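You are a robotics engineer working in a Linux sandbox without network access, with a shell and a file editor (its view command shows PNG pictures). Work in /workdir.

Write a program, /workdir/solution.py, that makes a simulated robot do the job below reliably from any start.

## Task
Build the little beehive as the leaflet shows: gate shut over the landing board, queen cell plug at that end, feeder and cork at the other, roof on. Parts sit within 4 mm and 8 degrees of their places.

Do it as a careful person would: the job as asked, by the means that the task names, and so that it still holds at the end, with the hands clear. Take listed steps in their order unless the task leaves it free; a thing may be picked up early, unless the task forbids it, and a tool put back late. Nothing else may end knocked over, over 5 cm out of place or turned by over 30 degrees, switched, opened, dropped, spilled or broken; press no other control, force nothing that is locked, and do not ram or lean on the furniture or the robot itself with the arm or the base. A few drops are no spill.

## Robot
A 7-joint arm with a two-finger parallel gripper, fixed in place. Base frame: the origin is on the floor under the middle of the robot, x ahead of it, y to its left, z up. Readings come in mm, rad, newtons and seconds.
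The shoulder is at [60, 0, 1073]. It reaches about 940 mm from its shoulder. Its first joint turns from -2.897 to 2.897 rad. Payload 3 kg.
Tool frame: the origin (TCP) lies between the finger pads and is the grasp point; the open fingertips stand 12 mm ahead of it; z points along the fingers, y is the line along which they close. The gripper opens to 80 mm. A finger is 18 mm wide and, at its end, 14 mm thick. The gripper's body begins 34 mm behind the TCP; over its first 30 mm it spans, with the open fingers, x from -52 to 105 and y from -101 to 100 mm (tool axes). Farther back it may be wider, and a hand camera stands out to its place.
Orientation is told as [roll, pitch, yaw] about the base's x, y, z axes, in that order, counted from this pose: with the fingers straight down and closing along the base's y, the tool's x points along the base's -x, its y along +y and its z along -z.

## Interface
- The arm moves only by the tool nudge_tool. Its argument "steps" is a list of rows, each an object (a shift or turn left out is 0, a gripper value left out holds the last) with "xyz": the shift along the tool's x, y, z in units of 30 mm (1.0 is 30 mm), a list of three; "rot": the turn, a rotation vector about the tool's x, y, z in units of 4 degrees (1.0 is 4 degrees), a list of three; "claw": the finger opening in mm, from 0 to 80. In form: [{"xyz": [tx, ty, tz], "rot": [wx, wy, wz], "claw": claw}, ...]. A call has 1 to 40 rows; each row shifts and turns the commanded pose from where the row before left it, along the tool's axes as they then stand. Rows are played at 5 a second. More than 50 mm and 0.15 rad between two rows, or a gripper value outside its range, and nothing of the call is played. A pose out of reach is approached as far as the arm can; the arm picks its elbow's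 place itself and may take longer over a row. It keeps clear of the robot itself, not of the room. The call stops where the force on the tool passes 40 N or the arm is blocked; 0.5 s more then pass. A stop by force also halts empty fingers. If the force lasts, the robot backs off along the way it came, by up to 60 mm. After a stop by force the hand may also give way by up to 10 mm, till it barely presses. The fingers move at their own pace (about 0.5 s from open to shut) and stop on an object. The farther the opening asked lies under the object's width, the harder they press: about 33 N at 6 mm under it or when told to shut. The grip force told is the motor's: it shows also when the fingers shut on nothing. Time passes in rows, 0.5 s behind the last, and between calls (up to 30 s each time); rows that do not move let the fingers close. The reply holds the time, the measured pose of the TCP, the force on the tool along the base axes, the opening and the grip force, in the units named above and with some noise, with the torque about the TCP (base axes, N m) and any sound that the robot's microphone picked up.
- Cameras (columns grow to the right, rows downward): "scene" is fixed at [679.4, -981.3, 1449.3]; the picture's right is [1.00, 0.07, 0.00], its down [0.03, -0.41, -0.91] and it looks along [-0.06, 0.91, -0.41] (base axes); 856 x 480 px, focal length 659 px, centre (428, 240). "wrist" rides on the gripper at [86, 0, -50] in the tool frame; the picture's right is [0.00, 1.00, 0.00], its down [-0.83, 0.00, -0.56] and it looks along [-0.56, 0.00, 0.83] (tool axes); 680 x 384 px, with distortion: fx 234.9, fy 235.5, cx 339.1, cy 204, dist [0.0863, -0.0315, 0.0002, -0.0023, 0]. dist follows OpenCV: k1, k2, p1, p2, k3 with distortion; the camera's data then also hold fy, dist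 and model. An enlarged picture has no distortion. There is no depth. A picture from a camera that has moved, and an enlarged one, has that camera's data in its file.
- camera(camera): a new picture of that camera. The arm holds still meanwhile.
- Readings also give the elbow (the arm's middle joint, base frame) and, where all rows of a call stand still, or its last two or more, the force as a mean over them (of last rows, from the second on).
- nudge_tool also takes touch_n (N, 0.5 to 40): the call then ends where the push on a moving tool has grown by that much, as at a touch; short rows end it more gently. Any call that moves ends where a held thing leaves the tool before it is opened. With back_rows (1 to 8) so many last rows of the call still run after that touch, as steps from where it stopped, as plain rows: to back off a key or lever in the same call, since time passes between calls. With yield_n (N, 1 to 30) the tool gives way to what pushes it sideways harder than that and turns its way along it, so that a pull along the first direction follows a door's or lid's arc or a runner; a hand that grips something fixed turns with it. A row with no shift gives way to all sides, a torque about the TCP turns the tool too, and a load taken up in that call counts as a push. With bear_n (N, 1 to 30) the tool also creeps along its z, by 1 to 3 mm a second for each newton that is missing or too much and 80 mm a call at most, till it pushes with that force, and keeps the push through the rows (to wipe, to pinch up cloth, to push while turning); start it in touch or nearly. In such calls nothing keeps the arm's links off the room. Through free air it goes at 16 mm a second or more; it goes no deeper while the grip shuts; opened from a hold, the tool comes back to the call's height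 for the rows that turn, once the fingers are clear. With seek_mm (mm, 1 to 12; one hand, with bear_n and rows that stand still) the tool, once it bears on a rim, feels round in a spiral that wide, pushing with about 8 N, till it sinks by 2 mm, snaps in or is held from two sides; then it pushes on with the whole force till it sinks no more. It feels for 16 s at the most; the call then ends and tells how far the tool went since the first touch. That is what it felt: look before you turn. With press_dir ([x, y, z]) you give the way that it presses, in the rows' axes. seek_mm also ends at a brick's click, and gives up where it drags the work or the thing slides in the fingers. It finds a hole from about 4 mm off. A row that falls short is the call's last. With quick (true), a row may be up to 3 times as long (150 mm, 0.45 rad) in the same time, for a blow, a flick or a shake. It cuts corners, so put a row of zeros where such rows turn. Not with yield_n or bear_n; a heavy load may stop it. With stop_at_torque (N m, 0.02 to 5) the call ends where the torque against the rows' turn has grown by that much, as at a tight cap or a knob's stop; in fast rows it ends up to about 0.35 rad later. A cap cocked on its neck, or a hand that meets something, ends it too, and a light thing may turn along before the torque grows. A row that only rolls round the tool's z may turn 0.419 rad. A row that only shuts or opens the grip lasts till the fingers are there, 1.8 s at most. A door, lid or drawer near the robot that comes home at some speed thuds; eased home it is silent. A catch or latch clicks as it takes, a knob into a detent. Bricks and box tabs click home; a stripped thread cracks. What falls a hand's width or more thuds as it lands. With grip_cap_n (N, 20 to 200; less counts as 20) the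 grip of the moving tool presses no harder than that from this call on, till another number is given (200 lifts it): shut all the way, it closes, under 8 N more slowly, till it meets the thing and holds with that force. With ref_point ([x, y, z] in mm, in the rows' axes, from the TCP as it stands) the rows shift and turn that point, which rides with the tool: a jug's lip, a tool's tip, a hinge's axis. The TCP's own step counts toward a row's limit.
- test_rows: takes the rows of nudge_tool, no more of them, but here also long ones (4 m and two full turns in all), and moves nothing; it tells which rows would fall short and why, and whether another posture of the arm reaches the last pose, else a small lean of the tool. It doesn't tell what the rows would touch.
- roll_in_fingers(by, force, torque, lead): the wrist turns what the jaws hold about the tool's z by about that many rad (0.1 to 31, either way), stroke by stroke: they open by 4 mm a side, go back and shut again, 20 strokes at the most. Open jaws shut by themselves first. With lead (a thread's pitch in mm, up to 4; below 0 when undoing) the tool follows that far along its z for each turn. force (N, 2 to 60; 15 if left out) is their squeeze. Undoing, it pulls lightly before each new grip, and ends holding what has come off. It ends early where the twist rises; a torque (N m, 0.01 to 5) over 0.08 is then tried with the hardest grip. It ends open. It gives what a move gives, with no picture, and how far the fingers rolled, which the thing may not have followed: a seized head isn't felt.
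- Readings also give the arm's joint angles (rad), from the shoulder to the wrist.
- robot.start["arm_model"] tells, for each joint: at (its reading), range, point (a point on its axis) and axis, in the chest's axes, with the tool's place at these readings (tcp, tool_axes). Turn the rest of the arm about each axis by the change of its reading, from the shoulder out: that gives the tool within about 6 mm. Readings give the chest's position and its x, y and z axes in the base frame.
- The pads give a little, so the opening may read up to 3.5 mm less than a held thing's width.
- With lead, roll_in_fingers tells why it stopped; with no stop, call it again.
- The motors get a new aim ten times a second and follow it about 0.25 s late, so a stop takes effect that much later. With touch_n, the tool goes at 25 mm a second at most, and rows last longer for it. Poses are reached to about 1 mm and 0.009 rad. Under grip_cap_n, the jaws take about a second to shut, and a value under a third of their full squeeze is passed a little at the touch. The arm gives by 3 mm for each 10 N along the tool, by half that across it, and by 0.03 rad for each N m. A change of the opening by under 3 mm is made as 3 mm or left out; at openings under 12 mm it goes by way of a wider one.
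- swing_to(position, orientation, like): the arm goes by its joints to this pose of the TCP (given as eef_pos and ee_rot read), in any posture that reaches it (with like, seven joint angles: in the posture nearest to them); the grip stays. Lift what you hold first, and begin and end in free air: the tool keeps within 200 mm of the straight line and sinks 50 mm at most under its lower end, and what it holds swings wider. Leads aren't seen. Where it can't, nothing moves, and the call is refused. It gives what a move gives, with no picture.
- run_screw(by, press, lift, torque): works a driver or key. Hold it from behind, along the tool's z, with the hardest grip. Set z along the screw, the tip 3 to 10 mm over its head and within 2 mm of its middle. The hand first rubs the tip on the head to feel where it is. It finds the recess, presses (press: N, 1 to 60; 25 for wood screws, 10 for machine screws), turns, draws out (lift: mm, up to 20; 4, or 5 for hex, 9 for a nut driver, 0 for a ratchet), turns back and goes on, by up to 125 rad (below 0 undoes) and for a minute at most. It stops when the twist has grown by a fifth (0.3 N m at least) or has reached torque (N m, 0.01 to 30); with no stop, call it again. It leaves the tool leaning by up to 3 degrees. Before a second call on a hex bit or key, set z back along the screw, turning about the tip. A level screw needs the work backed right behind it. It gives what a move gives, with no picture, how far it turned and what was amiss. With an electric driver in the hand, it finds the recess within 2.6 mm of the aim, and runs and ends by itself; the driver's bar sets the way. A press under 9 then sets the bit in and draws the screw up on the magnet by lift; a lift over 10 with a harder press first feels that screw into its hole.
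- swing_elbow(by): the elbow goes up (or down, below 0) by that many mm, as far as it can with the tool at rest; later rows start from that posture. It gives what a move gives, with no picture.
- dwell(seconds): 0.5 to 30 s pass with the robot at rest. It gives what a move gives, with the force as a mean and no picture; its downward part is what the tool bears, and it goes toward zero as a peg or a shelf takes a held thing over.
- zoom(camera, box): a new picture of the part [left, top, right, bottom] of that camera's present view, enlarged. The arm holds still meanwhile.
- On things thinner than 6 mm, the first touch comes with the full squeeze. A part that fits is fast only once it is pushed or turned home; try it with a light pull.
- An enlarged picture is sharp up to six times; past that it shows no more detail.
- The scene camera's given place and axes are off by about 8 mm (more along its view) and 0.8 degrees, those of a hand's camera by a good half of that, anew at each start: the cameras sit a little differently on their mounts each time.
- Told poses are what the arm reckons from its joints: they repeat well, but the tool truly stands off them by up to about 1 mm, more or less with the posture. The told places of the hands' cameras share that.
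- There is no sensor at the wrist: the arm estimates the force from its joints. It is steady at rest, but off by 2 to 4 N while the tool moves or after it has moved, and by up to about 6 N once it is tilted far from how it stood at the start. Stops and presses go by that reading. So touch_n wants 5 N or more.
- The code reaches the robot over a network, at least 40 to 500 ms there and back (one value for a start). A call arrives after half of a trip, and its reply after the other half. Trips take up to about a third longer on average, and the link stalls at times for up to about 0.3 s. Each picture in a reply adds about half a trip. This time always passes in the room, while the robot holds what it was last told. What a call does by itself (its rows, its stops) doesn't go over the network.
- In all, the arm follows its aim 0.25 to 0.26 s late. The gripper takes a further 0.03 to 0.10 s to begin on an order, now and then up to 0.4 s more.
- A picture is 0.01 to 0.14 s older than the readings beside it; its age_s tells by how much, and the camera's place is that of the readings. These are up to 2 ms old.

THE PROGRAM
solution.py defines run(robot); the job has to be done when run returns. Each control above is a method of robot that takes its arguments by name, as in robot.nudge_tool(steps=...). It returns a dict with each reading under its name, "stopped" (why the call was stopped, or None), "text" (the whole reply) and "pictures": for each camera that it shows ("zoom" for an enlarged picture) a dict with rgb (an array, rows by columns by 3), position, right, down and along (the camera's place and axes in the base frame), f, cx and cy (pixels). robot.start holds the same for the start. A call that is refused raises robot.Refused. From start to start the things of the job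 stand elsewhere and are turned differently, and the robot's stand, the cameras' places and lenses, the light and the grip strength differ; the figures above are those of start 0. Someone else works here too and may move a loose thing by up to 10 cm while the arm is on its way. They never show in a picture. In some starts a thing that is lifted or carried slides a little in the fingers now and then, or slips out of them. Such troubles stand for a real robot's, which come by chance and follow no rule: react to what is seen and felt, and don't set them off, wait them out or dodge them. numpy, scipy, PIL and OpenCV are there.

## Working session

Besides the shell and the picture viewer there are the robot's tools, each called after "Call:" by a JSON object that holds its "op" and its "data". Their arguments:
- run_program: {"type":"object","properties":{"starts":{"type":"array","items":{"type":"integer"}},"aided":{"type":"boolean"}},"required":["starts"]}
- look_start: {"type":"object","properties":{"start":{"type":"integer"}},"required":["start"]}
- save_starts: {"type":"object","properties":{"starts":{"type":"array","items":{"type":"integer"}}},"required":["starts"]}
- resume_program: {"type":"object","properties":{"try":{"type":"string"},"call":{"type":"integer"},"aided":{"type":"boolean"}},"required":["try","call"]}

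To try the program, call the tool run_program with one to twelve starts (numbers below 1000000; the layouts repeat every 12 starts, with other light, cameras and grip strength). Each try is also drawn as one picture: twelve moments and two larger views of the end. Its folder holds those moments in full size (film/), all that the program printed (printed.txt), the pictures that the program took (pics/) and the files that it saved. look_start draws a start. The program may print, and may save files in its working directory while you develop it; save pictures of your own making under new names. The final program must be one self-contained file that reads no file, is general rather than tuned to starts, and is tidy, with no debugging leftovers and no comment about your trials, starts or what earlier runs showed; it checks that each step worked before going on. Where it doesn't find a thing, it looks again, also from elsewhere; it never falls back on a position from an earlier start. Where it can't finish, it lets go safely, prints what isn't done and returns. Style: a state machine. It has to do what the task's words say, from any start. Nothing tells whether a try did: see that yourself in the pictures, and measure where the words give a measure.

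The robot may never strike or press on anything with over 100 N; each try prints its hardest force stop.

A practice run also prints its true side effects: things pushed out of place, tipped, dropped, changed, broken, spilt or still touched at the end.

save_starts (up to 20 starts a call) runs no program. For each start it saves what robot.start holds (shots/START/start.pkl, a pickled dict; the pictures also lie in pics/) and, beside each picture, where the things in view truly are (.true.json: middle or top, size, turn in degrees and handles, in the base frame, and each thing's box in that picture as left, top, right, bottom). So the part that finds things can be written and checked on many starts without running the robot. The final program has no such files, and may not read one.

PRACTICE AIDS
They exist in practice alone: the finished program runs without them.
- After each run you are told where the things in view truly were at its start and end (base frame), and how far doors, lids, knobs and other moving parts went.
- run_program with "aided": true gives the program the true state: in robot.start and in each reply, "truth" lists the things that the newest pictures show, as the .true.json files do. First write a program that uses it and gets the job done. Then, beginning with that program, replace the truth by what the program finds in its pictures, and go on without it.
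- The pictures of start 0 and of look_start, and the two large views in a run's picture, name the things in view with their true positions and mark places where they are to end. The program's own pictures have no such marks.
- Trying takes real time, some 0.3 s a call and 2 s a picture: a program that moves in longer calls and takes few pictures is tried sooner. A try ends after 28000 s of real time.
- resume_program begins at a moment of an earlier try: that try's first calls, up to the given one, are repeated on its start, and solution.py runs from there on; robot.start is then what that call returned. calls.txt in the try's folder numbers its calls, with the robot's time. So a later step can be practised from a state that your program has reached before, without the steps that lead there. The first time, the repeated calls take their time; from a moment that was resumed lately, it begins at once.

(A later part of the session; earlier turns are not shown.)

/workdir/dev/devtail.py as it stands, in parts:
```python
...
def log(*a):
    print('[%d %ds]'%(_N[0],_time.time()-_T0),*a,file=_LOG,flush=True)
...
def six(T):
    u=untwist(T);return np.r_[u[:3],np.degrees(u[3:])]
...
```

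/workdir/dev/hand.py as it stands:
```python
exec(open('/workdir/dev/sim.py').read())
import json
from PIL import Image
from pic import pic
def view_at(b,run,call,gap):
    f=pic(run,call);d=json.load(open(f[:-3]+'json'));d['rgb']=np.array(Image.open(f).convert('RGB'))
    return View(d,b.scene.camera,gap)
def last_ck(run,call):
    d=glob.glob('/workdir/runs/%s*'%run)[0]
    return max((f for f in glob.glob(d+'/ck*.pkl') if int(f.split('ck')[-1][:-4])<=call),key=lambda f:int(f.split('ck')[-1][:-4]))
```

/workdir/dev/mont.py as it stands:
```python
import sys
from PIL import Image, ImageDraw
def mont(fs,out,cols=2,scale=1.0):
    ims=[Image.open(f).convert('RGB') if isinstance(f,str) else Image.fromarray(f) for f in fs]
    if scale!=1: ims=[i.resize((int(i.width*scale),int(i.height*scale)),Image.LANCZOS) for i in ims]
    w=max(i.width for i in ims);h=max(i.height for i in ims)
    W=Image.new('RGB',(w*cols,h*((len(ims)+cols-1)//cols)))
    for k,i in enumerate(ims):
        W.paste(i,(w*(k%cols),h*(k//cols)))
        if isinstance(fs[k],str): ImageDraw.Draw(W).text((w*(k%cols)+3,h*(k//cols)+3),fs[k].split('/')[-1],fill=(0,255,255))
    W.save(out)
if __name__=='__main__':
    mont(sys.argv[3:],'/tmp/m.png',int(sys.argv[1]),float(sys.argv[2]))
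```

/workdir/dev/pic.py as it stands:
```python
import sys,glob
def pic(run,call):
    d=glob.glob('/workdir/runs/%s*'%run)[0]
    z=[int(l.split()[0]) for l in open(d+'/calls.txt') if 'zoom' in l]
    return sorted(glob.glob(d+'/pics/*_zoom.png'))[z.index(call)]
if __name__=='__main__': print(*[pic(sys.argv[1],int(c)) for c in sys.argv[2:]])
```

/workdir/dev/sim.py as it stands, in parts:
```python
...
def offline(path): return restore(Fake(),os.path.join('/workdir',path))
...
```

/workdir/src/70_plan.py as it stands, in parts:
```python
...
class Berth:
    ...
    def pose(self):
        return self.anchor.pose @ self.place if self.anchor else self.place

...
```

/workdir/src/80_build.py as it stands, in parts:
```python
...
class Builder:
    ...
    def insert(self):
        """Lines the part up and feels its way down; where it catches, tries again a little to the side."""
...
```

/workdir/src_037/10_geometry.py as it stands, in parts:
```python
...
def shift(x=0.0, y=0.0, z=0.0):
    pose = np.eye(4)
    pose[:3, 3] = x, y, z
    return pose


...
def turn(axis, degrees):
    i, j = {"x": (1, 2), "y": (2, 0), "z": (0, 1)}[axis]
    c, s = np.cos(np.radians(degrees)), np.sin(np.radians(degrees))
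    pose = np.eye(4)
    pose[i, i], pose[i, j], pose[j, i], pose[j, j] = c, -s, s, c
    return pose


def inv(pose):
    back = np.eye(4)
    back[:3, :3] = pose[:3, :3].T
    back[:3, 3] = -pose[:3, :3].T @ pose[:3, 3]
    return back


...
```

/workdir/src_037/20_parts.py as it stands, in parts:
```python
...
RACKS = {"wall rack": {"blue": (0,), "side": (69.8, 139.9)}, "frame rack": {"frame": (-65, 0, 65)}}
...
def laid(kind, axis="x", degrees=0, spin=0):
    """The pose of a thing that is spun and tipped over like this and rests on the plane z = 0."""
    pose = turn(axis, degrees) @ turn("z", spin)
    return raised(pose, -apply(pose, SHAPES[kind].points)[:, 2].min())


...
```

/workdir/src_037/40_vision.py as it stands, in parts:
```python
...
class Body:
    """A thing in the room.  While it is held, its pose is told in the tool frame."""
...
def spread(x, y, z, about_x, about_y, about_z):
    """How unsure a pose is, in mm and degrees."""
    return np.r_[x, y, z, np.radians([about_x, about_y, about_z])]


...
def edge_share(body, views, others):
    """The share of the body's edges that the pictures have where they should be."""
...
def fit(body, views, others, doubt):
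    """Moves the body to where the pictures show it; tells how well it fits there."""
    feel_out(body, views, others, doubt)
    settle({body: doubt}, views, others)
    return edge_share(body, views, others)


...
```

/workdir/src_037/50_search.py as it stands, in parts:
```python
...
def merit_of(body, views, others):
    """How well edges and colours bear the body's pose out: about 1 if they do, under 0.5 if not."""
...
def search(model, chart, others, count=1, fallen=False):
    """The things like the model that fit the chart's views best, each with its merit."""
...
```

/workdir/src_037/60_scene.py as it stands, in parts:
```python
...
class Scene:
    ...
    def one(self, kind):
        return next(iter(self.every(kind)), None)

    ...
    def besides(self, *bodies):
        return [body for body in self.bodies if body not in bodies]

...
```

```bash
cd /workdir && grep -nE "SETBACK|refind|refound|route|RESCUE|drag|sight gate|SLID|SWUNG" runs/038_start154/log.txt | sed -n 4,75p | cut -c1-200
```

```text
92:[97 226s]   route hold [   0.     0.   111.9 -180.     0.     0. ] tool polar [ 48.6  507.12 852.41  -0.     0.    86.36] berth hive [ 27.27 580.88 875.97  -0.     0.   108.09]
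117:[122 266s]   route hold [  0.    0.  111.9   0.  180.    0. ] tool polar [ 47.53 733.03 852.4   -0.    -0.01  87.35] berth hive [ 30.9  723.08 875.64  -0.     0.   104.62]
157:[162 322s]   sight gate 1.09 [-0.71 -1.03 -0.77 -0.42 -0.    1.84]
159:[163 326s]   route hold [  0.     2.    68.    78.39 -78.39  62.91] tool polar [ 21.91 466.48 760.64  -0.03   0.01   4.48] berth None [  7.02 728.3  775.62   0.    -0.   -42.13]
161:[166 329s]   sight gate 0.82 [ 0.02 -1.41 -0.24 -0.57  0.08 -1.77]
175:[185 353s]   sight gate 0.9 [-0.33 -1.09 -0.23 -0.46 -0.21  0.83]
177:[186 354s]   route hold [  0.     0.66  93.09  96.85 -96.85  46.2 ] tool polar [  8.39 710.7  779.36  -0.32  -0.32 -43.33] berth hive [ 26.93 571.61 902.02  -0.26   0.79  17.73]
181:[191 359s]   sight gate 1.1 [ 0.05 -0.31 -1.43 -0.06  0.24 -0.74]
286:[288 488s]   sight gate 0.65 [-0.8  -4.18  0.17 -2.77  0.59  0.49]
288:[289 520s]   RESCUE 15.844951950220548
289:[289 520s]   route hold [  -0.03  -18.57   81.74 -114.11  114.72   23.52] tool polar [ 26.29 552.55 847.77   0.08  -0.25  18.71] berth None [ 52.77 719.44 810.56   0.78   0.1   97.23]
291:[292 523s]   sight gate 0.86 [ 0.02 -1.34 -0.36 -0.84 -0.03 -0.09]
307:[329 610s]   refind gate [497. 607. 749.] (0.98, array([497., 607., 750.]), array([ 0.01, -1.  , -0.  ]))
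308:[329 610s]   refound gate [497. 607. 750.] up [ 0.01 -1.   -0.  ]
310:[334 624s]   sight gate 1.06 [-0.33  0.99 -0.71  0.09 -0.05  0.53]
312:[335 647s]   route hold [  0.  -16.3  78.  -90.   -0.    0. ] tool polar [ 52.43 769.89 759.37  -0.     0.    42.35] berth None [ 34.21 453.58 759.31  -0.    -0.   -64.21]
314:[338 650s]   sight gate 0.99 [ 0.14  0.74  0.59 -0.17 -0.09 -0.9 ]
330:[358 682s]   sight gate 1.11 [-0.15  1.44  0.53 -0.73  0.2   2.12]
332:[359 692s]   route hold [  0.   -18.22  78.   -80.18 -80.18 -61.52] tool polar [ 34.26 452.56 762.02   0.09  -0.26  25.82] berth None [ 41.41 753.76 761.23  -0.25  -0.08 -71.41]
334:[362 697s]   sight gate 1.01 [-0.23  3.39 -1.18  1.1  -0.06 -2.06]
346:[379 722s]   sight gate 0.96 [ 1.22  1.36 -0.59  0.49 -0.58  1.14]
348:[380 724s]   route hold [  0.   -19.5   79.   -94.15  94.15  49.01] tool polar [ 41.45 754.46 763.54  -0.57  -0.18 109.48] berth None [ 48.02 590.66 822.24   0.04   0.66 176.92]
350:[384 729s]   sight gate 1.1 [ 1.63 -0.53  1.44  0.51 -0.15 -2.66]
368:[406 758s]   sight gate 0.46 [ 0.22  5.21  2.05 -1.73 -0.21 -0.08]
369:[406 758s] SETBACK  the gate is not where it was
373:[420 789s]   refind gate [454. 438. 786.] (np.float64(0.51), array([554., 375., 754.]), array([-0.87,  0.48, -0.06]))
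374:[436 853s]   refind gate [630. 157. 785.] (np.float64(0.36), array([649., 141., 776.]), array([ 0.99,  0.15, -0.01]))
375:[445 888s]   refind gate [710. 571. 754.] (0.23, array([676., 491., 787.]), array([-0.04, -0.01,  1.  ]))
378:[455 932s]   refind gate [429. 653. 799.] (np.float64(0.38), array([364., 603., 767.]), array([-0.11, -0.99,  0.02]))
381:[484 1032s]   refind gate [829. 166. 763.] (np.float64(0.42), array([829., 127., 786.]), array([-0.98,  0.18, -0.01]))
382:[493 1066s]   refind gate [681. 567. 779.] (np.float64(0.33), array([734., 583., 769.]), array([-0.5 ,  0.86, -0.  ]))
383:[503 1098s]   refind gate [835. 116. 804.] (np.float64(0.42), array([833., 160., 756.]), array([ 0.3 ,  0.95, -0.01]))
384:[503 1098s] SETBACK  the gate is not in sight
388:[517 1135s]   refind gate [454. 438. 786.] (np.float64(0.48), array([554., 390., 783.]), array([ 0.66,  0.48, -0.58]))
389:[533 1197s]   refind gate [631. 156. 785.] (np.float64(0.31), array([665., 212., 784.]), array([ 0.88,  0.43, -0.22]))
392:[543 1233s]   refind gate [695. 589. 753.] (0.34, array([668., 498., 787.]), array([0.01, 0.02, 1.  ]))
397:[555 1271s]   refind gate [435. 650. 791.] (0.35, array([489., 639., 751.]), array([-0.88,  0.48, -0.  ]))
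400:[584 1360s]   refind gate [695. 580. 758.] (0.33, array([654., 505., 786.]), array([-0.03,  0.02,  1.  ]))
401:[594 1398s]   refind gate [832. 121. 780.] (np.float64(0.43), array([855.,  97., 782.]), array([-0.88,  0.47,  0.  ]))
402:[594 1398s] SETBACK  the gate is not in sight
406:[608 1438s]   refind gate [454. 438. 786.] (np.float64(0.5), array([557., 384., 772.]), array([ 0.78,  0.49, -0.39]))
409:[625 1500s]   refind gate [630. 156. 785.] (np.float64(0.37), array([687., 235., 794.]), array([-0.75,  0.62, -0.23]))
412:[635 1534s]   refind gate [708. 572. 754.] (0.28, array([662., 485., 785.]), array([ 0.01, -0.01,  1.  ]))
413:[645 1568s]   refind gate [667. 579. 852.] (0.29, array([641., 502., 785.]), array([0.03, 0.01, 1.  ]))
416:[674 1660s]   refind gate [705. 557. 768.] (0.32, array([689., 477., 785.]), array([-0.  , -0.01,  1.  ]))
417:[684 1695s]   refind gate [844. 110. 779.] (np.float64(0.41), array([893.,  97., 752.]), array([-0.59,  0.8 ,  0.  ]))
420:[694 1732s]   refind gate [544. 537. 781.] (np.float64(0.38), array([578., 545., 779.]), array([ 0.98, -0.2 , -0.  ]))
421:[694 1732s] SETBACK  the gate is not in sight
425:[708 1770s]   refind gate [454. 438. 786.] (0.46, array([536., 358., 756.]), array([-0.88,  0.47,  0.02]))
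426:[724 1832s]   refind gate [619. 146. 785.] (np.float64(0.34), array([684., 179., 773.]), array([0.8 , 0.56, 0.21]))
427:[733 1868s]   refind gate [669. 588. 846.] (0.26, array([648., 515., 786.]), array([ 0.02, -0.02,  1.  ]))
428:[743 1903s]   refind gate [710. 570. 755.] (0.29, array([688., 479., 786.]), array([0.03, 0.  , 1.  ]))
433:[773 2000s]   refind gate [682. 582. 770.] (0.26, array([671., 494., 786.]), array([0.06, 0.  , 1.  ]))
438:[785 2039s]   refind gate [822. 159. 780.] (0.55, array([752.,  57., 755.]), array([ 0.71,  0.71, -0.  ]))
441:[795 2079s]   refind gate [544. 539. 780.] (np.float64(0.44), array([607., 426., 751.]), array([0.86, 0.51, 0.  ]))
442:[795 2079s] SETBACK  the gate is not in sight
444:[808 2117s]   refind gate [454. 438. 786.] (np.float64(0.51), array([539., 354., 756.]), array([0.88, 0.48, 0.03]))
445:[824 2180s]   refind gate [621. 144. 786.] (np.float64(0.36), array([541., 218., 779.]), array([0.93, 0.33, 0.17]))
446:[833 2216s]   refind gate [710. 571. 754.] (0.29, array([684., 481., 784.]), array([-0.08,  0.02,  1.  ]))
449:[843 2253s]   refind gate [431. 660. 786.] (np.float64(0.35), array([390., 616., 779.]), array([0.98, 0.17, 0.05]))
452:[872 2352s]   refind gate [678. 571. 780.] (np.float64(0.3), array([665., 510., 750.]), array([-0.08, -1.  , -0.01]))
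453:[882 2391s]   refind gate [835. 162. 764.] (np.float64(0.54), array([825., 213., 774.]), array([-0.61,  0.77,  0.17]))
454:[882 2391s] SETBACK  the gate is not in sight
458:[896 2432s]   refind gate [454. 438. 786.] (0.5, array([557., 379., 755.]), array([-0.88,  0.47, -0.05]))
459:[912 2496s]   refind gate [628. 158. 787.] (np.float64(0.39), array([690., 242., 794.]), array([-0.82,  0.54, -0.16]))
460:[921 2534s]   refind gate [650. 558. 880.] (np.float64(0.55), array([583., 553., 775.]), array([ 1.  ,  0.03, -0.01]))
463:[932 2570s]   refind gate [711. 569. 755.] (0.33, array([672., 486., 785.]), array([-0.  ,  0.01,  1.  ]))
466:[961 2661s]   refind gate [814. 131. 787.] (np.float64(0.4), array([828., 123., 787.]), array([-0.88,  0.45, -0.12]))
467:[970 2697s]   refind gate [695. 572. 761.] (np.float64(0.31), array([739., 550., 753.]), array([0.88, 0.48, 0.  ]))
468:[980 2732s]   refind gate [339. 339. 752.] (np.float64(0.31), array([337., 328., 767.]), array([ 0.97, -0.01, -0.25]))
469:[980 2732s] SETBACK  the gate is not in sight
473:[994 2772s]   refind gate [454. 438. 786.] (np.float64(0.48), array([555., 397., 791.]), array([0.67, 0.49, 0.55]))
```

```bash
cd /workdir && sed -n 176,300p runs/038_start154/log.txt | grep -vE "STATE" | cut -c1-170 | head -110; sed -n 348,372p runs/038_start154/log.txt | cut -c1-170;  sed -n 474,520p runs/038_start154/log.txt | grep -vE "STATE|line|in hand" | cut -c1-170
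```

```text
[186 354s]   route hold [  0.     0.66  93.09  96.85 -96.85  46.2 ] tool polar [  8.39 710.7  779.36  -0.32  -0.32 -43.33] berth hive [ 26.93 571.61 902.02  -0.26   0.79 
[189 357s]   elbow [ 0.59  0.71 -0.44  1.83 -0.22  0.38  1.1 ] [-16.  68. -10.]
[190 358s]   elbow [ 0.45  0.68 -0.29  1.82 -0.43  0.41  1.24] [-9. 41. -4.]
[191 359s]   sight gate 1.1 [ 0.05 -0.31 -1.43 -0.06  0.24 -0.74]
[194 362s]   gap 35.3 squeeze 35.0
[196 364s]   in hand 0.82 [ 0.96 -0.57 -2.18  0.11 -0.26  0.39]
[199 374s]   confirm hive 0.72 [ 0.61  0.92 -0.08]
[203 379s]   in hand 0.71 [-2.56 -0.07  0.35  0.02 -0.33  0.06]
[203 379s]   anchor 0.74 [629.14 318.91 -44.53]
[203 379s]   line 90 miss [0.8  1.21] [ 0.79  1.11 -2.21  0.45 -0.19 -0.3 ]
[205 383s]   anchor 0.69 [629.2  318.96 -44.65]
[205 383s]   line 16 miss [0.14 0.33] [ 0.13  0.24 -0.71 -0.01 -0.01  0.26]
[206 385s]   stop: stopped in row 5: the force on the tool changed by as much as was asked; the commanded pose now lies on the row's line, as far along as the tool got [ 
[206 385s]   off [ 26.9  571.48 903.82  -0.26   0.8   18.1 ] [ 5.8  -0.12 -5.19  0.06  0.05 -0.05] [ 59. 125. 131.] [ 0.59  0.81 -0.06  1.29 -0.16  1.87 -0.24]
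[206 385s]   down (0, 0) height 7.8 [ 0.   0.1 -1.3]
[207 387s]   stop: stopped in row 5: the force on the tool changed by as much as was asked; the commanded pose now lies on the row's line, as far along as the tool got [ 
[207 387s]   off [ 26.9  571.48 903.82  -0.26   0.8   18.1 ] [ 5.48  0.1  -5.38  0.06  0.11  0.1 ] [ 59. 125. 131.] [ 0.59  0.81 -0.06  1.28 -0.16  1.87 -0.24]
[207 387s]   down (0, 0) height 7.7 [ 0.4 -0.3 -0.7]
[210 390s]   anchor 0.70 [629.23 318.96 -44.64]
[210 390s]   line 16 miss [0.44 0.28] [-0.43  0.22  0.12  0.03  0.33  0.2 ]
[212 392s]   anchor 0.68 [629.23 318.88 -44.64]
[212 392s]   line 16 miss [0.34 0.7 ] [ 0.33 -0.62 -0.2  -0.1  -0.17 -0.28]
[213 394s]   stop: stopped in row 5: the force on the tool changed by as much as was asked; the commanded pose now lies on the row's line, as far along as the tool got [ 
[213 394s]   off [ 26.82 571.08 903.71  -0.26   0.8   17.6 ] [ 6.    0.14 -5.27 -0.01 -0.03 -0.01] [ 59. 125. 131.] [ 0.58  0.81 -0.06  1.29 -0.15  1.87 -0.24]
[213 394s]   down (0.7, 0) height 8.0 [ 0.1 -3.  -0.3]
[214 396s]   stop: stopped in row 5: the force on the tool changed by as much as was asked; the commanded pose now lies on the row's line, as far along as the tool got [ 
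[214 396s]   off [ 26.82 571.08 903.71  -0.26   0.8   17.6 ] [ 5.82  0.29 -5.48 -0.07 -0.14 -0.01] [ 59. 125. 131.] [ 0.58  0.81 -0.06  1.28 -0.15  1.87 -0.24]
[214 396s]   down (0.7, 0) height 8.0 [ 0.2 -2.7 -0.1]
[217 399s]   anchor 0.68 [629.2  318.93 -44.66]
[217 399s]   line 16 miss [0.06 0.21] [-0.06 -0.2  -0.77 -0.04  0.17  0.05]
[218 401s]   stop: stopped in row 6: the force on the tool changed by as much as was asked; the commanded pose now lies on the row's line, as far along as the tool got [-
[218 401s]   off [ 26.95 571.   903.69  -0.26   0.8   17.93] [ 5.74 -0.05 -5.46  0.06 -0.02 -0.05] [ 59. 125. 131.] [ 0.58  0.81 -0.06  1.29 -0.15  1.87 -0.24]
[218 401s]   down (-0.7, 0) height 7.9 [-1.2 -2.1 -0.8]
[219 403s]   stop: stopped in row 5: the force on the tool changed by as much as was asked; the commanded pose now lies on the row's line, as far along as the tool got [-
[219 403s]   off [ 26.95 571.   903.69  -0.26   0.8   17.93] [ 5.48  0.09 -5.6   0.06 -0.02 -0.05] [ 59. 125. 131.] [ 0.58  0.81 -0.06  1.29 -0.15  1.87 -0.24]
[219 403s]   down (-0.7, 0) height 7.8 [-0.9 -1.6 -0.6]
[222 406s]   anchor 0.67 [629.27 319.03 -44.64]
[222 406s]   line 16 miss [0.54 0.16] [-0.54  0.15 -0.33 -0.05  0.16  0.03]
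[224 408s]   anchor 0.67 [629.27 319.   -44.65]
[224 408s]   line 16 miss [0.57 0.2 ] [-0.57  0.18 -0.33 -0.03  0.16  0.05]
[226 410s]   anchor 0.68 [629.26 319.01 -44.64]
[226 410s]   line 16 miss [0.56 0.2 ] [-0.56  0.18 -0.34 -0.03  0.16  0.04]
[228 412s]   anchor 0.70 [629.3  318.8  -44.66]
[228 412s]   line 16 miss [1.11 0.35] [ 1.11 -0.33 -0.48 -0.15 -0.34  0.07]
[230 414s]   anchor 0.69 [629.36 318.78 -44.65]
[230 414s]   line 16 miss [0.3  0.81] [-0.3   0.8   0.82  0.46  0.01  0.04]
[231 417s]   stop: stopped in row 6: the force on the tool changed by as much as was asked; the commanded pose now lies on the row's line, as far along as the tool got [-
[231 417s]   off [ 26.93 571.97 903.73  -0.26   0.79  17.87] [ 6.25  0.11 -4.83 -0.03 -0.06 -0.01] [ 60. 124. 131.] [ 0.58  0.8  -0.06  1.3  -0.15  1.86 -0.24]
[231 417s]   down (0, 0.7) height 7.9 [-1.6 -2.1 -1.9]
[232 419s]   stop: stopped in row 5: the force on the tool changed by as much as was asked; the commanded pose now lies on the row's line, as far along as the tool got [-
[232 419s]   off [ 26.93 571.97 903.73  -0.26   0.79  17.87] [ 5.84  0.32 -5.13  0.06  0.11  0.06] [ 60. 124. 131.] [ 0.58  0.8  -0.06  1.29 -0.16  1.86 -0.24]
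[232 419s]   down (0, 0.7) height 7.8 [-1.9 -2.2 -2.1]
[235 422s]   anchor 0.69 [629.4  318.95 -44.63]
[235 422s]   line 16 miss [0.59 0.94] [ 0.59 -0.94  0.22 -0.17 -0.01 -0.  ]
[237 423s]   anchor 0.69 [629.16 318.88 -44.64]
[237 423s]   line 16 miss [0.39 0.63] [-0.39 -0.63  0.05 -0.15 -0.01  0.  ]
[238 426s]   stop: stopped in row 6: the force on the tool changed by as much as was asked; the commanded pose now lies on the row's line, as far along as the tool got [-
[238 426s]   off [ 26.91 570.13 903.77  -0.26   0.8   17.86] [ 5.24 -0.49 -5.88 -0.02 -0.05 -0.04] [ 60. 125. 131.] [ 0.58  0.81 -0.05  1.28 -0.16  1.87 -0.24]
[238 426s]   down (0, -0.7) height 7.8 [-1.2 -2.3 -1.6]
[239 428s]   stop: stopped in row 5: the force on the tool changed by as much as was asked; the commanded pose now lies on the row's line, as far along as the tool got [-
[239 428s]   off [ 26.91 570.13 903.77  -0.26   0.8   17.86] [ 4.93 -0.28 -6.08 -0.02 -0.05 -0.04] [ 60. 125. 131.] [ 0.58  0.81 -0.05  1.28 -0.16  1.87 -0.24]
[239 428s]   down (0, -0.7) height 7.7 [-1.5 -1.8 -1.4]
[242 430s]   anchor 0.68 [629.42 318.89 -44.64]
[242 430s]   line 16 miss [0.08 0.18] [ 0.08  0.17  0.   -0.18 -0.03 -0.  ]
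[243 432s]   stop: stopped in row 5: the force on the tool changed by as much as was asked; the commanded pose now lies on the row's line, as far along as the tool got [-
[243 432s]   off [ 26.77 572.34 903.42  -0.26   0.8   18.  ] [ 6.29 -0.   -5.23 -0.02 -0.06 -0.05] [ 58. 125. 131.] [ 0.58  0.81 -0.05  1.28 -0.16  1.87 -0.24]
[243 432s]   down (1.3, 0) height 8.2 [-0.4 -1.4 -1.3]
[246 435s]   anchor 0.69 [629.3  318.96 -44.64]
[246 435s]   line 16 miss [0.67 0.48] [ 0.67  0.48 -0.69  0.32 -0.17  0.01]
[248 436s]   anchor 0.68 [629.2  318.99 -44.65]
[248 436s]   line 16 miss [0.54 0.01] [-0.54 -0.01  0.18 -0.18 -0.02  0.01]
[250 438s]   anchor 0.69 [629.13 318.62 -44.66]
[250 438s]   line 16 miss [0.53 0.24] [ 0.53 -0.24  0.04 -0.15 -0.03  0.  ]
[252 440s]   anchor 0.69 [629.17 318.78 -44.64]
[252 440s]   line 16 miss [0.44 0.04] [-0.44 -0.04 -0.07 -0.15 -0.04 -0.01]
[254 442s]   anchor 0.69 [629.24 319.15 -44.64]
[254 442s]   line 16 miss [0.2  0.66] [-0.18  0.66 -0.09  0.34 -0.16  0.01]
[255 444s]   stop: stopped in row 6: the force on the tool changed by as much as was asked; the commanded pose now lies on the row's line, as far along as the tool got [ 
[255 444s]   off [ 27.09 571.08 903.93  -0.26   0.79  17.62] [ 5.65 -0.43 -5.04 -0.04 -0.02  0.01] [ 60. 124. 131.] [ 0.58  0.8  -0.05  1.29 -0.16  1.86 -0.23]
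[255 444s]   down (-1.3, 0) height 7.6 [ 0.2 -1.9 -3. ]
[256 446s]   stop: stopped in row 4: the force on the tool changed by as much as was asked; the commanded pose now lies on the row's line, as far along as the tool got [ 
[256 446s]   off [ 27.09 571.08 903.93  -0.26   0.79  17.62] [ 5.36 -0.29 -5.36 -0.04 -0.14  0.01] [ 60. 124. 131.] [ 0.58  0.8  -0.05  1.29 -0.16  1.86 -0.23]
[256 446s]   down (-1.3, 0) height 7.6 [ 0.2 -2.1 -2.9]
[259 449s]   anchor 0.69 [629.29 318.86 -44.64]
[259 449s]   line 16 miss [0.15 0.47] [ 0.15 -0.47 -0.25 -0.13 -0.02  0.  ]
[260 452s]   stop: stopped in row 6: the force on the tool changed by as much as was asked; the commanded pose now lies on the row's line, as far along as the tool got [-
[260 452s]   off [ 26.92 572.53 903.74  -0.26   0.8   17.85] [ 5.81  0.15 -4.99  0.09 -0.12 -0.05] [ 57. 125. 131.] [ 0.58  0.81 -0.05  1.28 -0.16  1.87 -0.24]
[260 452s]   down (0, 1.3) height 7.7 [-1.1 -2.6 -1.1]
[261 454s]   stop: stopped in row 5: the force on the tool changed by as much as was asked; the commanded pose now lies on the row's line, as far along as the tool got [-
[261 454s]   off [ 26.92 572.53 903.74  -0.26   0.8   17.85] [ 5.22 -0.12 -5.8  -0.36 -0.17 -0.32] [ 57. 125. 131.] [ 0.57  0.81 -0.05  1.27 -0.16  1.88 -0.24]
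[261 454s]   down (0, 1.3) height 7.8 [-0.9 -1.4 -0.2]
[264 457s]   anchor 0.69 [629.12 318.99 -44.62]
[264 457s]   line 16 miss [0.25 0.08] [-0.25 -0.07 -0.51 -0.02  0.4  -0.05]
[265 459s]   down (0, -1.3) height 0.4 [ 0.  -2.  -0.6]
[273 468s]   confirm hive 0.58 [ 0.03 -0.44 -0.07]
[273 469s]   measure [0.55 0.5  0.36 0.2  0.47 0.48 0.39 0.36 0.37 0.33 0.3  0.19] [ 0.07 -3.07 -0.1 ] 0.7
[277 475s]   stop: stopped in row 5: the force on the tool changed by as much as was asked; the commanded pose now lies on the row's line, as far along as the tool got [-
[277 475s]   off [ 26.57 559.94 853.58   0.    -0.    18.73] [ -1.15  -0.41 -12.62   0.17  -0.    -0.19] [247.  51. 138.] [ 0.52  0.35 -0.05  2.18  0.03  0.61 -0.35]
[277 475s]   pressed [-0.3 -2.2  0.3] [-1.15 -0.41 -0.68  0.17 -0.   -0.19]
[283 481s]   confirm hive 0.58 [ 0.2   0.08 -0.03]
[283 482s]   measure [0.58 0.58 0.54 0.56 0.47 0.39 0.39 0.35 0.35 0.31 0.34 0.27] [-0.04 -6.27  0.22] 5.1
[288 488s]   sight gate 0.65 [-0.8  -4.18  0.17 -2.77  0.59  0.49]
[289 520s]   RESCUE 15.844951950220548
[289 520s]   route hold [  -0.03  -18.57   81.74 -114.11  114.72   23.52] tool polar [ 26.29 552.55 847.77   0.08  -0.25  18.71] berth None [ 52.77 719.44 810.56   0.78  
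[292 523s]   sight gate 0.86 [ 0.02 -1.34 -0.36 -0.84 -0.03 -0.09]
[295 526s]   gap 15.3 squeeze 35.0
[297 529s]   in hand 0.81 [-0.07 -0.29 -1.47  0.47  0.57  0.2 ]
[299 537s]   elbow [ 0.53  1.03  0.34  1.2   0.48  1.24 -2.1 ] [ 25. -30.  -4.]
[300 537s]   elbow [ 0.53  1.03  0.34  1.2   0.48  1.24 -2.1 ] [ 25. -30.  -4.]
[302 539s]   in hand 0.84 [-1.59 -0.37 -0.13  0.25  4.2   0.18]
[380 724s]   route hold [  0.   -19.5   79.   -94.15  94.15  49.01] tool polar [ 41.45 754.46 763.54  -0.57  -0.18 109.48] berth None [ 48.02 590.66 822.24   0.04   0.66 
[380 724s] STATE grasp gate
[384 729s]   sight gate 1.1 [ 1.63 -0.53  1.44  0.51 -0.15 -2.66]
[387 732s]   gap 15.1 squeeze 35.0
[389 734s]   in hand 0.76 [-3.98  0.    4.03 -0.23  0.43  0.81]
[389 734s] STATE carry gate
[390 740s]   elbow [ 0.41  0.76  0.63  1.24 -0.28  1.92 -2.89] [ 48. -41. -14.]
[391 741s]   elbow [ 0.49  0.72  0.5   1.25 -0.21  1.9  -2.94] [ 38. -33.  -8.]
[392 743s]   elbow [ 0.49  0.89  0.47  1.36 -0.28  1.64 -2.92] [ 45. -42. -12.]
[393 744s]   elbow [ 0.58  0.86  0.35  1.36 -0.2   1.62 -2.97] [ 33. -31.  -6.]
[393 744s] STATE insert gate
[395 746s]   in hand 0.80 [ 0.35 -0.49  3.18 -0.2  -1.59  0.31]
[395 746s]   line 30 miss [1.38 3.93] [-1.37  3.82 -1.8   1.5   0.39  0.34]
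[397 747s]   in hand 0.80 [ 0.22 -0.55  3.22 -0.28 -1.43  0.28]
[397 747s]   line 30 miss [0.33 1.26] [-0.33  1.22 -0.56  0.22  0.36 -0.12]
[398 750s]   stop: stopped in row 11: the force on the tool changed by as much as was asked; the commanded pose now lies on the row's line, as far along as the tool got [
[398 750s]   off [ 47.98 591.7  821.95   0.04   0.64 176.83] [-0.87 -0.97 -2.03  0.12  0.11 -0.04] [ 74. 106.  31.] [ 0.57  0.9   0.35  1.38 -0.2   1.56 -2.96]
[398 750s]   down (0, 0) height -0.9 [-0.9 -2.1 -0.7]
[398 750s] STATE release gate
[401 752s] STATE locate gate
[406 758s]   sight gate 0.46 [ 0.22  5.21  2.05 -1.73 -0.21 -0.08]
[406 758s] SETBACK  the gate is not where it was
[406 758s] STATE recover gate
[418 771s]   elbow [ 0.46  0.31  0.37  2.2  -0.31  0.47 -2.74] [ 27. -23.  -2.]
[419 772s]   elbow [ 0.46  0.31  0.37  2.2  -0.31  0.47 -2.74] [ 26. -23.  -2.]
[1010 2835s]   refind gate [617. 147. 787.] (np.float64(0.38), array([682., 232., 793.]), array([-0.76,  0.61, -0.21]))
[1018 2856s]   elbow [ 0.5   1.1   0.43  0.95 -0.49  0.96 -2.78] [ 26. -29.  -9.]
[1019 2856s]   elbow [ 0.59  1.06  0.24  0.97 -0.3   0.93 -2.84] [ 15. -17.  -3.]
[1020 2870s]   refind gate [707. 573. 755.] (0.31, array([665., 494., 785.]), array([0.01, 0.02, 1.  ]))
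[1030 2909s]   refind gate [488. 420. 777.] (np.float64(0.73), array([449., 434., 784.]), array([-0.  , -0.48,  0.88]))
[1040 2929s]   elbow [ 0.63  0.46  0.55  1.5  -0.22  1.42  0.14] [ 42. -22.  -5.]
[1041 2930s]   elbow [ 0.98  0.4   0.12  1.51 -0.04  1.4   0.03] [ 9. -4. -1.]
[1049 2937s]   elbow [ 0.1   0.44 -0.48  1.52  0.19  1.4  -0.12] [13. 38. -5.]
[1050 2938s]   elbow [ 0.1   0.44 -0.48  1.52  0.19  1.4  -0.12] [13. 38. -5.]
[1060 3005s]   refind gate [687. 574. 766.] (0.28, array([670., 489., 786.]), array([0.02, 0.02, 1.  ]))
[1070 3040s]   refind gate [832. 122. 778.] (np.float64(0.48), array([784., 114., 751.]), array([-0.04, -1.  , -0.03]))
[1078 3060s]   elbow [ 0.43  0.71  0.48  1.56 -0.48  0.77 -2.69] [ 47. -44. -12.]
[1079 3060s]   elbow [ 0.57  0.67  0.31  1.57 -0.33  0.73 -2.77] [ 30. -28.  -5.]
[1080 3078s]   refind gate [560. 536. 796.] (np.float64(0.33), array([623., 553., 748.]), array([-0.04, -1.  ,  0.  ]))
[1080 3078s]   refound gate [449. 434. 784.] up [-0.   -0.48  0.88]
[1085 3090s]   sight gate 0.76 [-0.3  -0.25  0.13 -0.03  0.07 -0.23]
[1086 3090s]   route hold [   0.    -13.2    88.   -127.28  127.28    0.  ] tool polar [ 48.18 567.06 825.28  -0.03  -0.5  177.07] berth hive [ 26.47 559.37 895.68   0.01
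[1090 3094s]   sight gate 0.83 [-0.58  1.66 -0.33  0.5   0.12 -0.4 ]
[1093 3097s]   gap 15.1 squeeze 35.1
[1097 3107s]   confirm hive 0.68 [-0.07 -0.16 -0.1 ]
[1100 3110s]   anchor 0.67 [628.74 318.24 -44.65]
[1102 3116s]   anchor 0.63 [628.79 318.33 -44.77]
[1104 3119s]   anchor 0.64 [628.77 318.28 -44.74]
[1106 3121s]   anchor 0.64 [628.76 318.1  -44.75]
[1108 3124s]   anchor 0.66 [628.48 318.25 -44.7 ]
[1110 3126s]   anchor 0.66 [628.47 318.21 -44.74]
[1111 3131s]   down (0, 0) height -0.2 [-1.5 -2.3 -1.6]
[1119 3139s]   confirm hive 0.64 [0.24 0.18 0.04]
[1119 3140s]   measure [0.74 0.68 0.3  0.27 0.5  0.65 0.35 0.43 0.28 0.37 0.33 0.24] [-0.23 -0.33 -0.  ] 0.7
[1119 3140s] CHECKPOINT 1119 5 table 740.5
```

View /workdir/runs/038_start151/film.png

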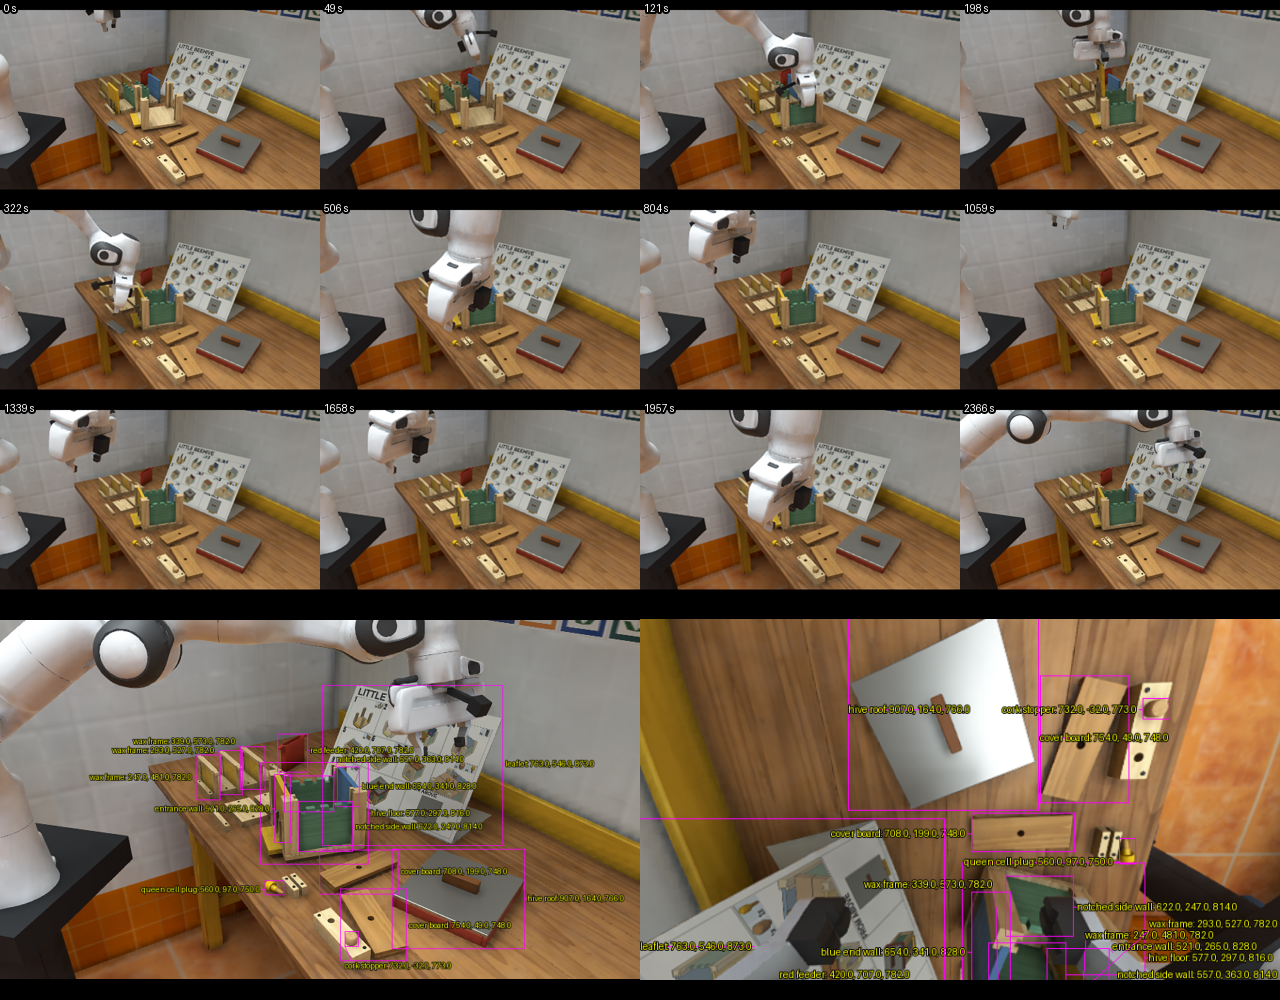

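```bash
cd /workdir && ls runs/038_start154/v{19,20,21}* && python3 dev/mont.py 2 0.55 runs/038_start154/v203_line_gate.jpg runs/038_start154/v205_line_gate.jpg runs/038_start154/v210_line_gate.jpg runs/038_start154/v264_line_gate.jpg
```

```text
runs/038_start154/v191_sight_gate.jpg
runs/038_start154/v203_line_gate.jpg
runs/038_start154/v205_line_gate.jpg
runs/038_start154/v210_line_gate.jpg
runs/038_start154/v212_line_gate.jpg
runs/038_start154/v217_line_gate.jpg
```

View /tmp/m.png

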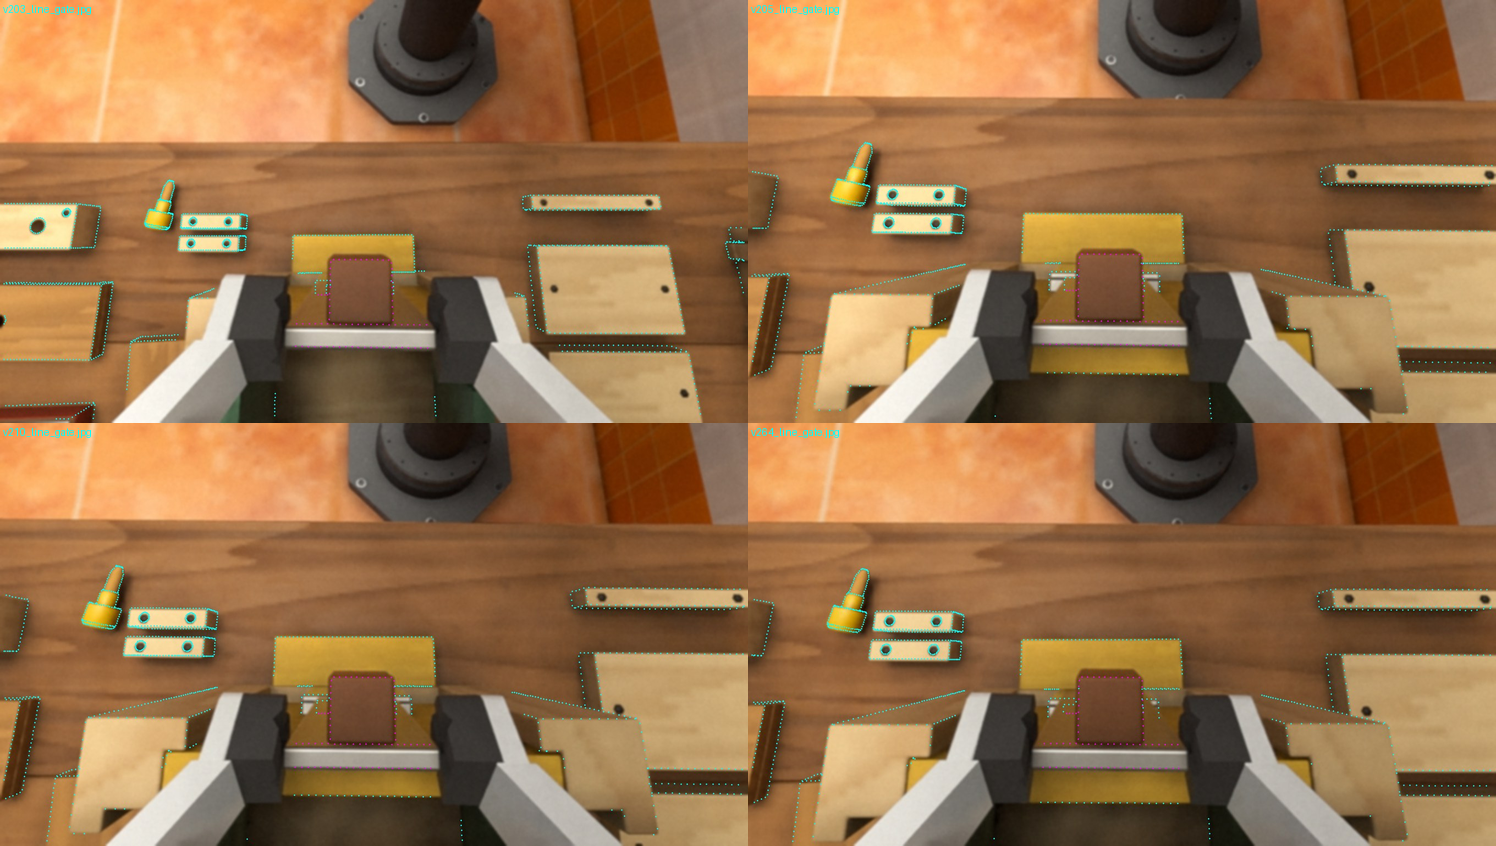

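```bash
cd /workdir && python3 - <<'E'
import glob,re
for f in sorted(glob.glob('runs/0[23]*/log.txt')):
    L=open(f).read().split('\n');on=False;out=[];hive=False;hold=''
    for l in L:
        if 'route hold' in l: hive='berth hive' in l; hold=re.search(r'hold \[(.*?)\]',l).group(1).split()[1:3]
        if 'STATE' in l: on='insert gate' in l
        if on and hive and ' down ' in l: out.append(re.search(r'down (\(.*?\)) height (\S+)',l).groups()+(hold,))
    if f>'runs/029' and (len(out)>1): print(f[5:17],out[0][2],[(a,b) for a,b,_ in out[:20]])
    elif f>'runs/029' and out: print(f[5:17],out[0][2],end=' | ')
E
python3 dev/mont.py 3 0.7 $(python3 dev/pic.py 038_start154 406) $(python3 dev/pic.py 037_start151 287 291 296 298 301) ; grep -n zoom runs/038_start154/calls.txt | awk -F: '$2+0>400 && $2+0<425' | cut -c1-60
```

```text
029_start100 ['-13.2', '88.'] | 029_start102 ['0.66', '93.09'] | 029_start103 ['0.66', '93.09'] | 029_start104 ['-4.27', '89.14'] | 029_start105 ['0.66', '93.09'] | 029_start106 ['0.66', '93.09'] | 029_start107 ['-2.44', '91.2'] | 029_start97/ ['-4.27', '89.14'] | 029_start98/ ['-4.27', '89.14'] | 029_start99/ ['0.66', '93.09'] | 030_start19/ ['-7.5', '93.5'] | 030_start20/ ['-0.62', '92.5'] | 030_start21/ ['0.66', '93.09'] | 030_start22/ ['0.66', '93.09'] | 030_start23/ ['-0.62', '92.5'] | 031_start108 ['-2.44', '91.2'] | 031_start109 ['-4.27', '89.14'] | 031_start110 ['-4.27', '89.14'] | 031_start111 ['0.66', '93.09'] | 031_start112 ['-13.2', '88.'] | 031_start113 ['0.66', '93.09'] | 031_start115 ['0.66', '93.09'] | 031_start116 ['-4.27', '89.14'] | 031_start117 ['0.66', '93.09'] | 031_start118 ['0.66', '93.09'] | 031_start119 ['-0.62', '92.5'] | 032_start120 ['-2.44', '91.2'] | 032_start121 ['-4.27', '89.14'] | 032_start122 ['-4.27', '89.14']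 | 032_start123 ['0.66', '93.09'] | 032_start124 ['-13.2', '88.'] | 032_start125 ['0.66', '93.09'] | 032_start126 ['0.66', '93.09'] | 032_start127 ['0.66', '93.09'] | 032_start129 ['-0.62', '92.5'] | 032_start130 ['0.66', '93.09'] | 032_start131 ['-2.44', '91.2'] | 033_start128 ['-4.27', '89.14'] | 038_start149 ['0.66', '93.09'] | 038_start152 ['-4.27', '89.14'] | 038_start154 ['0.66', '93.09'] [('(0, 0)', '7.8'), ('(0, 0)', '7.7'), ('(0.7, 0)', '8.0'), ('(0.7, 0)', '8.0'), ('(-0.7, 0)', '7.9'), ('(-0.7, 0)', '7.8'), ('(0, 0.7)', '7.9'), ('(0, 0.7)', '7.8'), ('(0, -0.7)', '7.8'), ('(0, -0.7)', '7.7'), ('(1.3, 0)', '8.2'), ('(-1.3, 0)', '7.6'), ('(-1.3, 0)', '7.6'), ('(0, 1.3)', '7.7'), ('(0, 1.3)', '7.8'), ('(0, -1.3)', '0.4'), ('(0, 0)', '-0.2')]
404:404 663.9 s zoom
406:406 666.8 s zoom
410:410 673.3 s zoom
413:413 677.0 s zoom
415:415 680.4 s zoom
417:417 683.7 s zoom
420:420 687.9 s zoom
423:423 711.2 s zoom
```

View /tmp/m.png

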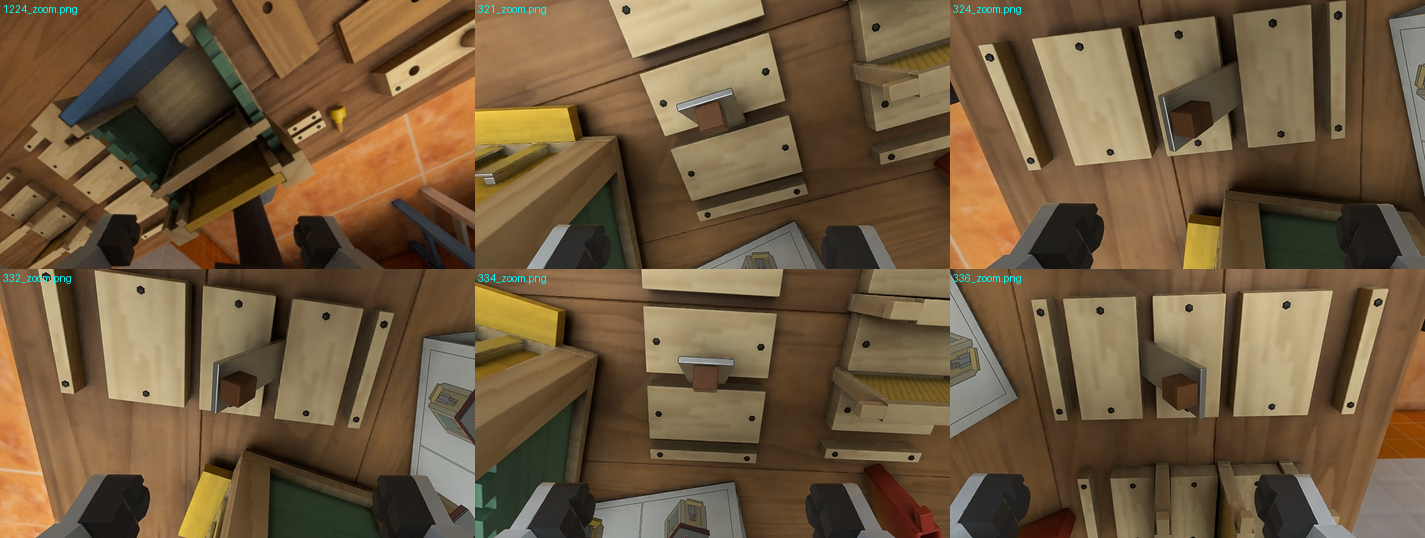

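```bash
cd /workdir && sed -i "s|return sorted(glob.glob(d+'/pics/\*_zoom.png'))\[z.index(call)\]|return sorted(glob.glob(d+'/pics/*_zoom.png'),key=lambda f:int(f.split('/')[-1].split('_')[0]))[z.index(call)]|" dev/pic.py && cat dev/sim.py | head -40 && cat > /tmp/a.py <<'E'
import sys; sys.path.insert(0,'/workdir/dev')
exec(open('/workdir/dev/hand.py').read())
for run,ckrun,calls in (('038_start154','038_start154',((404,406),(413,415,417,420))),('037_start151','038_start151',((287,),(296,298,301,304)))):
    b=offline(last_ck(ckrun,300));sc=b.scene;g=sc.one('gate');rack=sc.one('wall rack')
    for cs in calls:
        views=[view_at(b,run,c,80) for c in cs]
        res=[]
        for slot in RACKS['wall rack']['side']:
            for yaw in (0,180):
                for lean in (-27,):
                    t=Body('gate',rack.pose@shift(y=slot)@turn('z',yaw)@shift(y=-4.3)@laid('gate','x',lean))
                    o=sc.besides(g)
                    fit(t,views,o,spread(6,6,1.5,3,3,4))
                    res.append((round(merit_of(t,views,o),2),round(edge_share(t,views,o),2),slot,yaw,six(inv(rack.pose@shift(y=slot)@turn('z',yaw))@t.pose)))
        print(run,cs,*sorted(res,key=lambda r:-r[0])[:2],sep='\n  ')
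E
cd /tmp && python3 /tmp/a.py
```

```text
# dev: offline planner harness:  exec(open('dev/sim.py').read()); b=offline('runs/x/ck150.pkl')
import sys,glob,os,pickle,time; sys.path.insert(0,'/workdir/dev')
from mont import mont
os.chdir('/tmp')
for _f in sorted(glob.glob('/workdir/src/*.py'))+['/workdir/dev/devtail.py']: exec(compile(open(_f).read(),_f,'exec'))
DEV={}
def log(*a): print(*a)
class Fake:
    class Refused(Exception): pass
    def __init__(s):
        s.start=pickle.load(open('/workdir/shots/0/start.pkl','rb'))
    def dwell(s,**k): return {k:v for k,v in s.start.items() if k not in('pictures',)}
    def test_rows(s,**k): return {}
def offline(path): return restore(Fake(),os.path.join('/workdir',path))
def why(b,part,berths):
    P=b.planner
    for h in HOLDS[part.kind]:
        tool=part.pose@h.approach;hand=hand_shape(round(h.opening))
        print(six(h.approach).round(),'pick %.1f'%P.pick_cost(part,part.pose,h),'strain %.1f'%P.strain(tool),'low %.1f'%(apply(tool,hand.points)[:,2].min()-b.scene.table),'room %.1f'%b.scene.room_for(hand,tool,[part]),
          'self %.1f'%min(separation(hand,standoff(tool,d),part.shape,part.pose,9) for d in (0,15,40)),'place',np.round([P.place_cost(part,x,h) for x in berths[:4]],1),b.arm.polar(tool).round(1))
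def topview(b,extra=(),k=0.9,size=(760,900)):
    R=turn('z',-heading(b.hive.middle-b.arm.shoulder));im=np.full((size[0],size[1],3),255,'u1')
    def px(p): q=apply(R,np.atleast_2d(p)-b.arm.shoulder);return np.c_[size[1]/2-q[:,1]*k,size[0]-(q[:,0]-280)*k].astype(np.int32)
    for shape,pose,col,name in [(x.shape,x.pose,(0,0,0) if x.kind!='rack' else (180,180,180),x.kind) for x in b.scene.bodies]+list(extra):
        for so in shape.solids:
            c=apply(pose,[(x,y,z) for x,y in so.outline for z in(so.bottom,so.top)]);cv2.polylines(im,[cv2.convexHull(px(c))],True,col,1)
    cv2.polylines(im,[px(np.c_[b.scene.ground[:,0],np.zeros(len(b.scene.ground))])],True,(0,200,0),1)
    return im
038_start154
  (404, 406)
  (0.77, 0.66, 139.9, 0, array([  0.37,  -4.21,   0.1 , -27.89,  -0.11,   0.27]))
  (0.13, 0.11, 69.8, 0, array([  2.85,  -4.34,   1.15, -25.2 ,   2.26,   0.19]))
038_start154
  (413, 415, 417, 420)
  (0.79, 0.66, 139.9, 0, array([  0.16,  -5.33,   0.53, -28.65,   0.1 ,   0.1 ]))
  (0.2, 0.17, 69.8, 0, array([ -1.44, -10.73,   2.23, -23.13,  -2.57,   0.84]))
037_start151
  (287,)
  (0.91, 0.79, 69.8, 0, array([ -0.72,  -4.9 ,  -1.16, -28.84,  -0.28,  -0.45]))
  (0.35, 0.29, 139.9, 180, array([  0.72,  -9.21,   2.54, -27.4 ,  -0.83,   0.19]))
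037_start151
  (296, 298, 301, 304)
  (0.89, 0.73, 69.8, 0, array([ -0.54,  -4.98,  -0.04, -28.47,   0.04,  -0.01]))
  (0.25, 0.21, 139.9, 180, array([  0.59,  -5.3 ,  -0.77, -24.67,   0.02,   0.06]))
```

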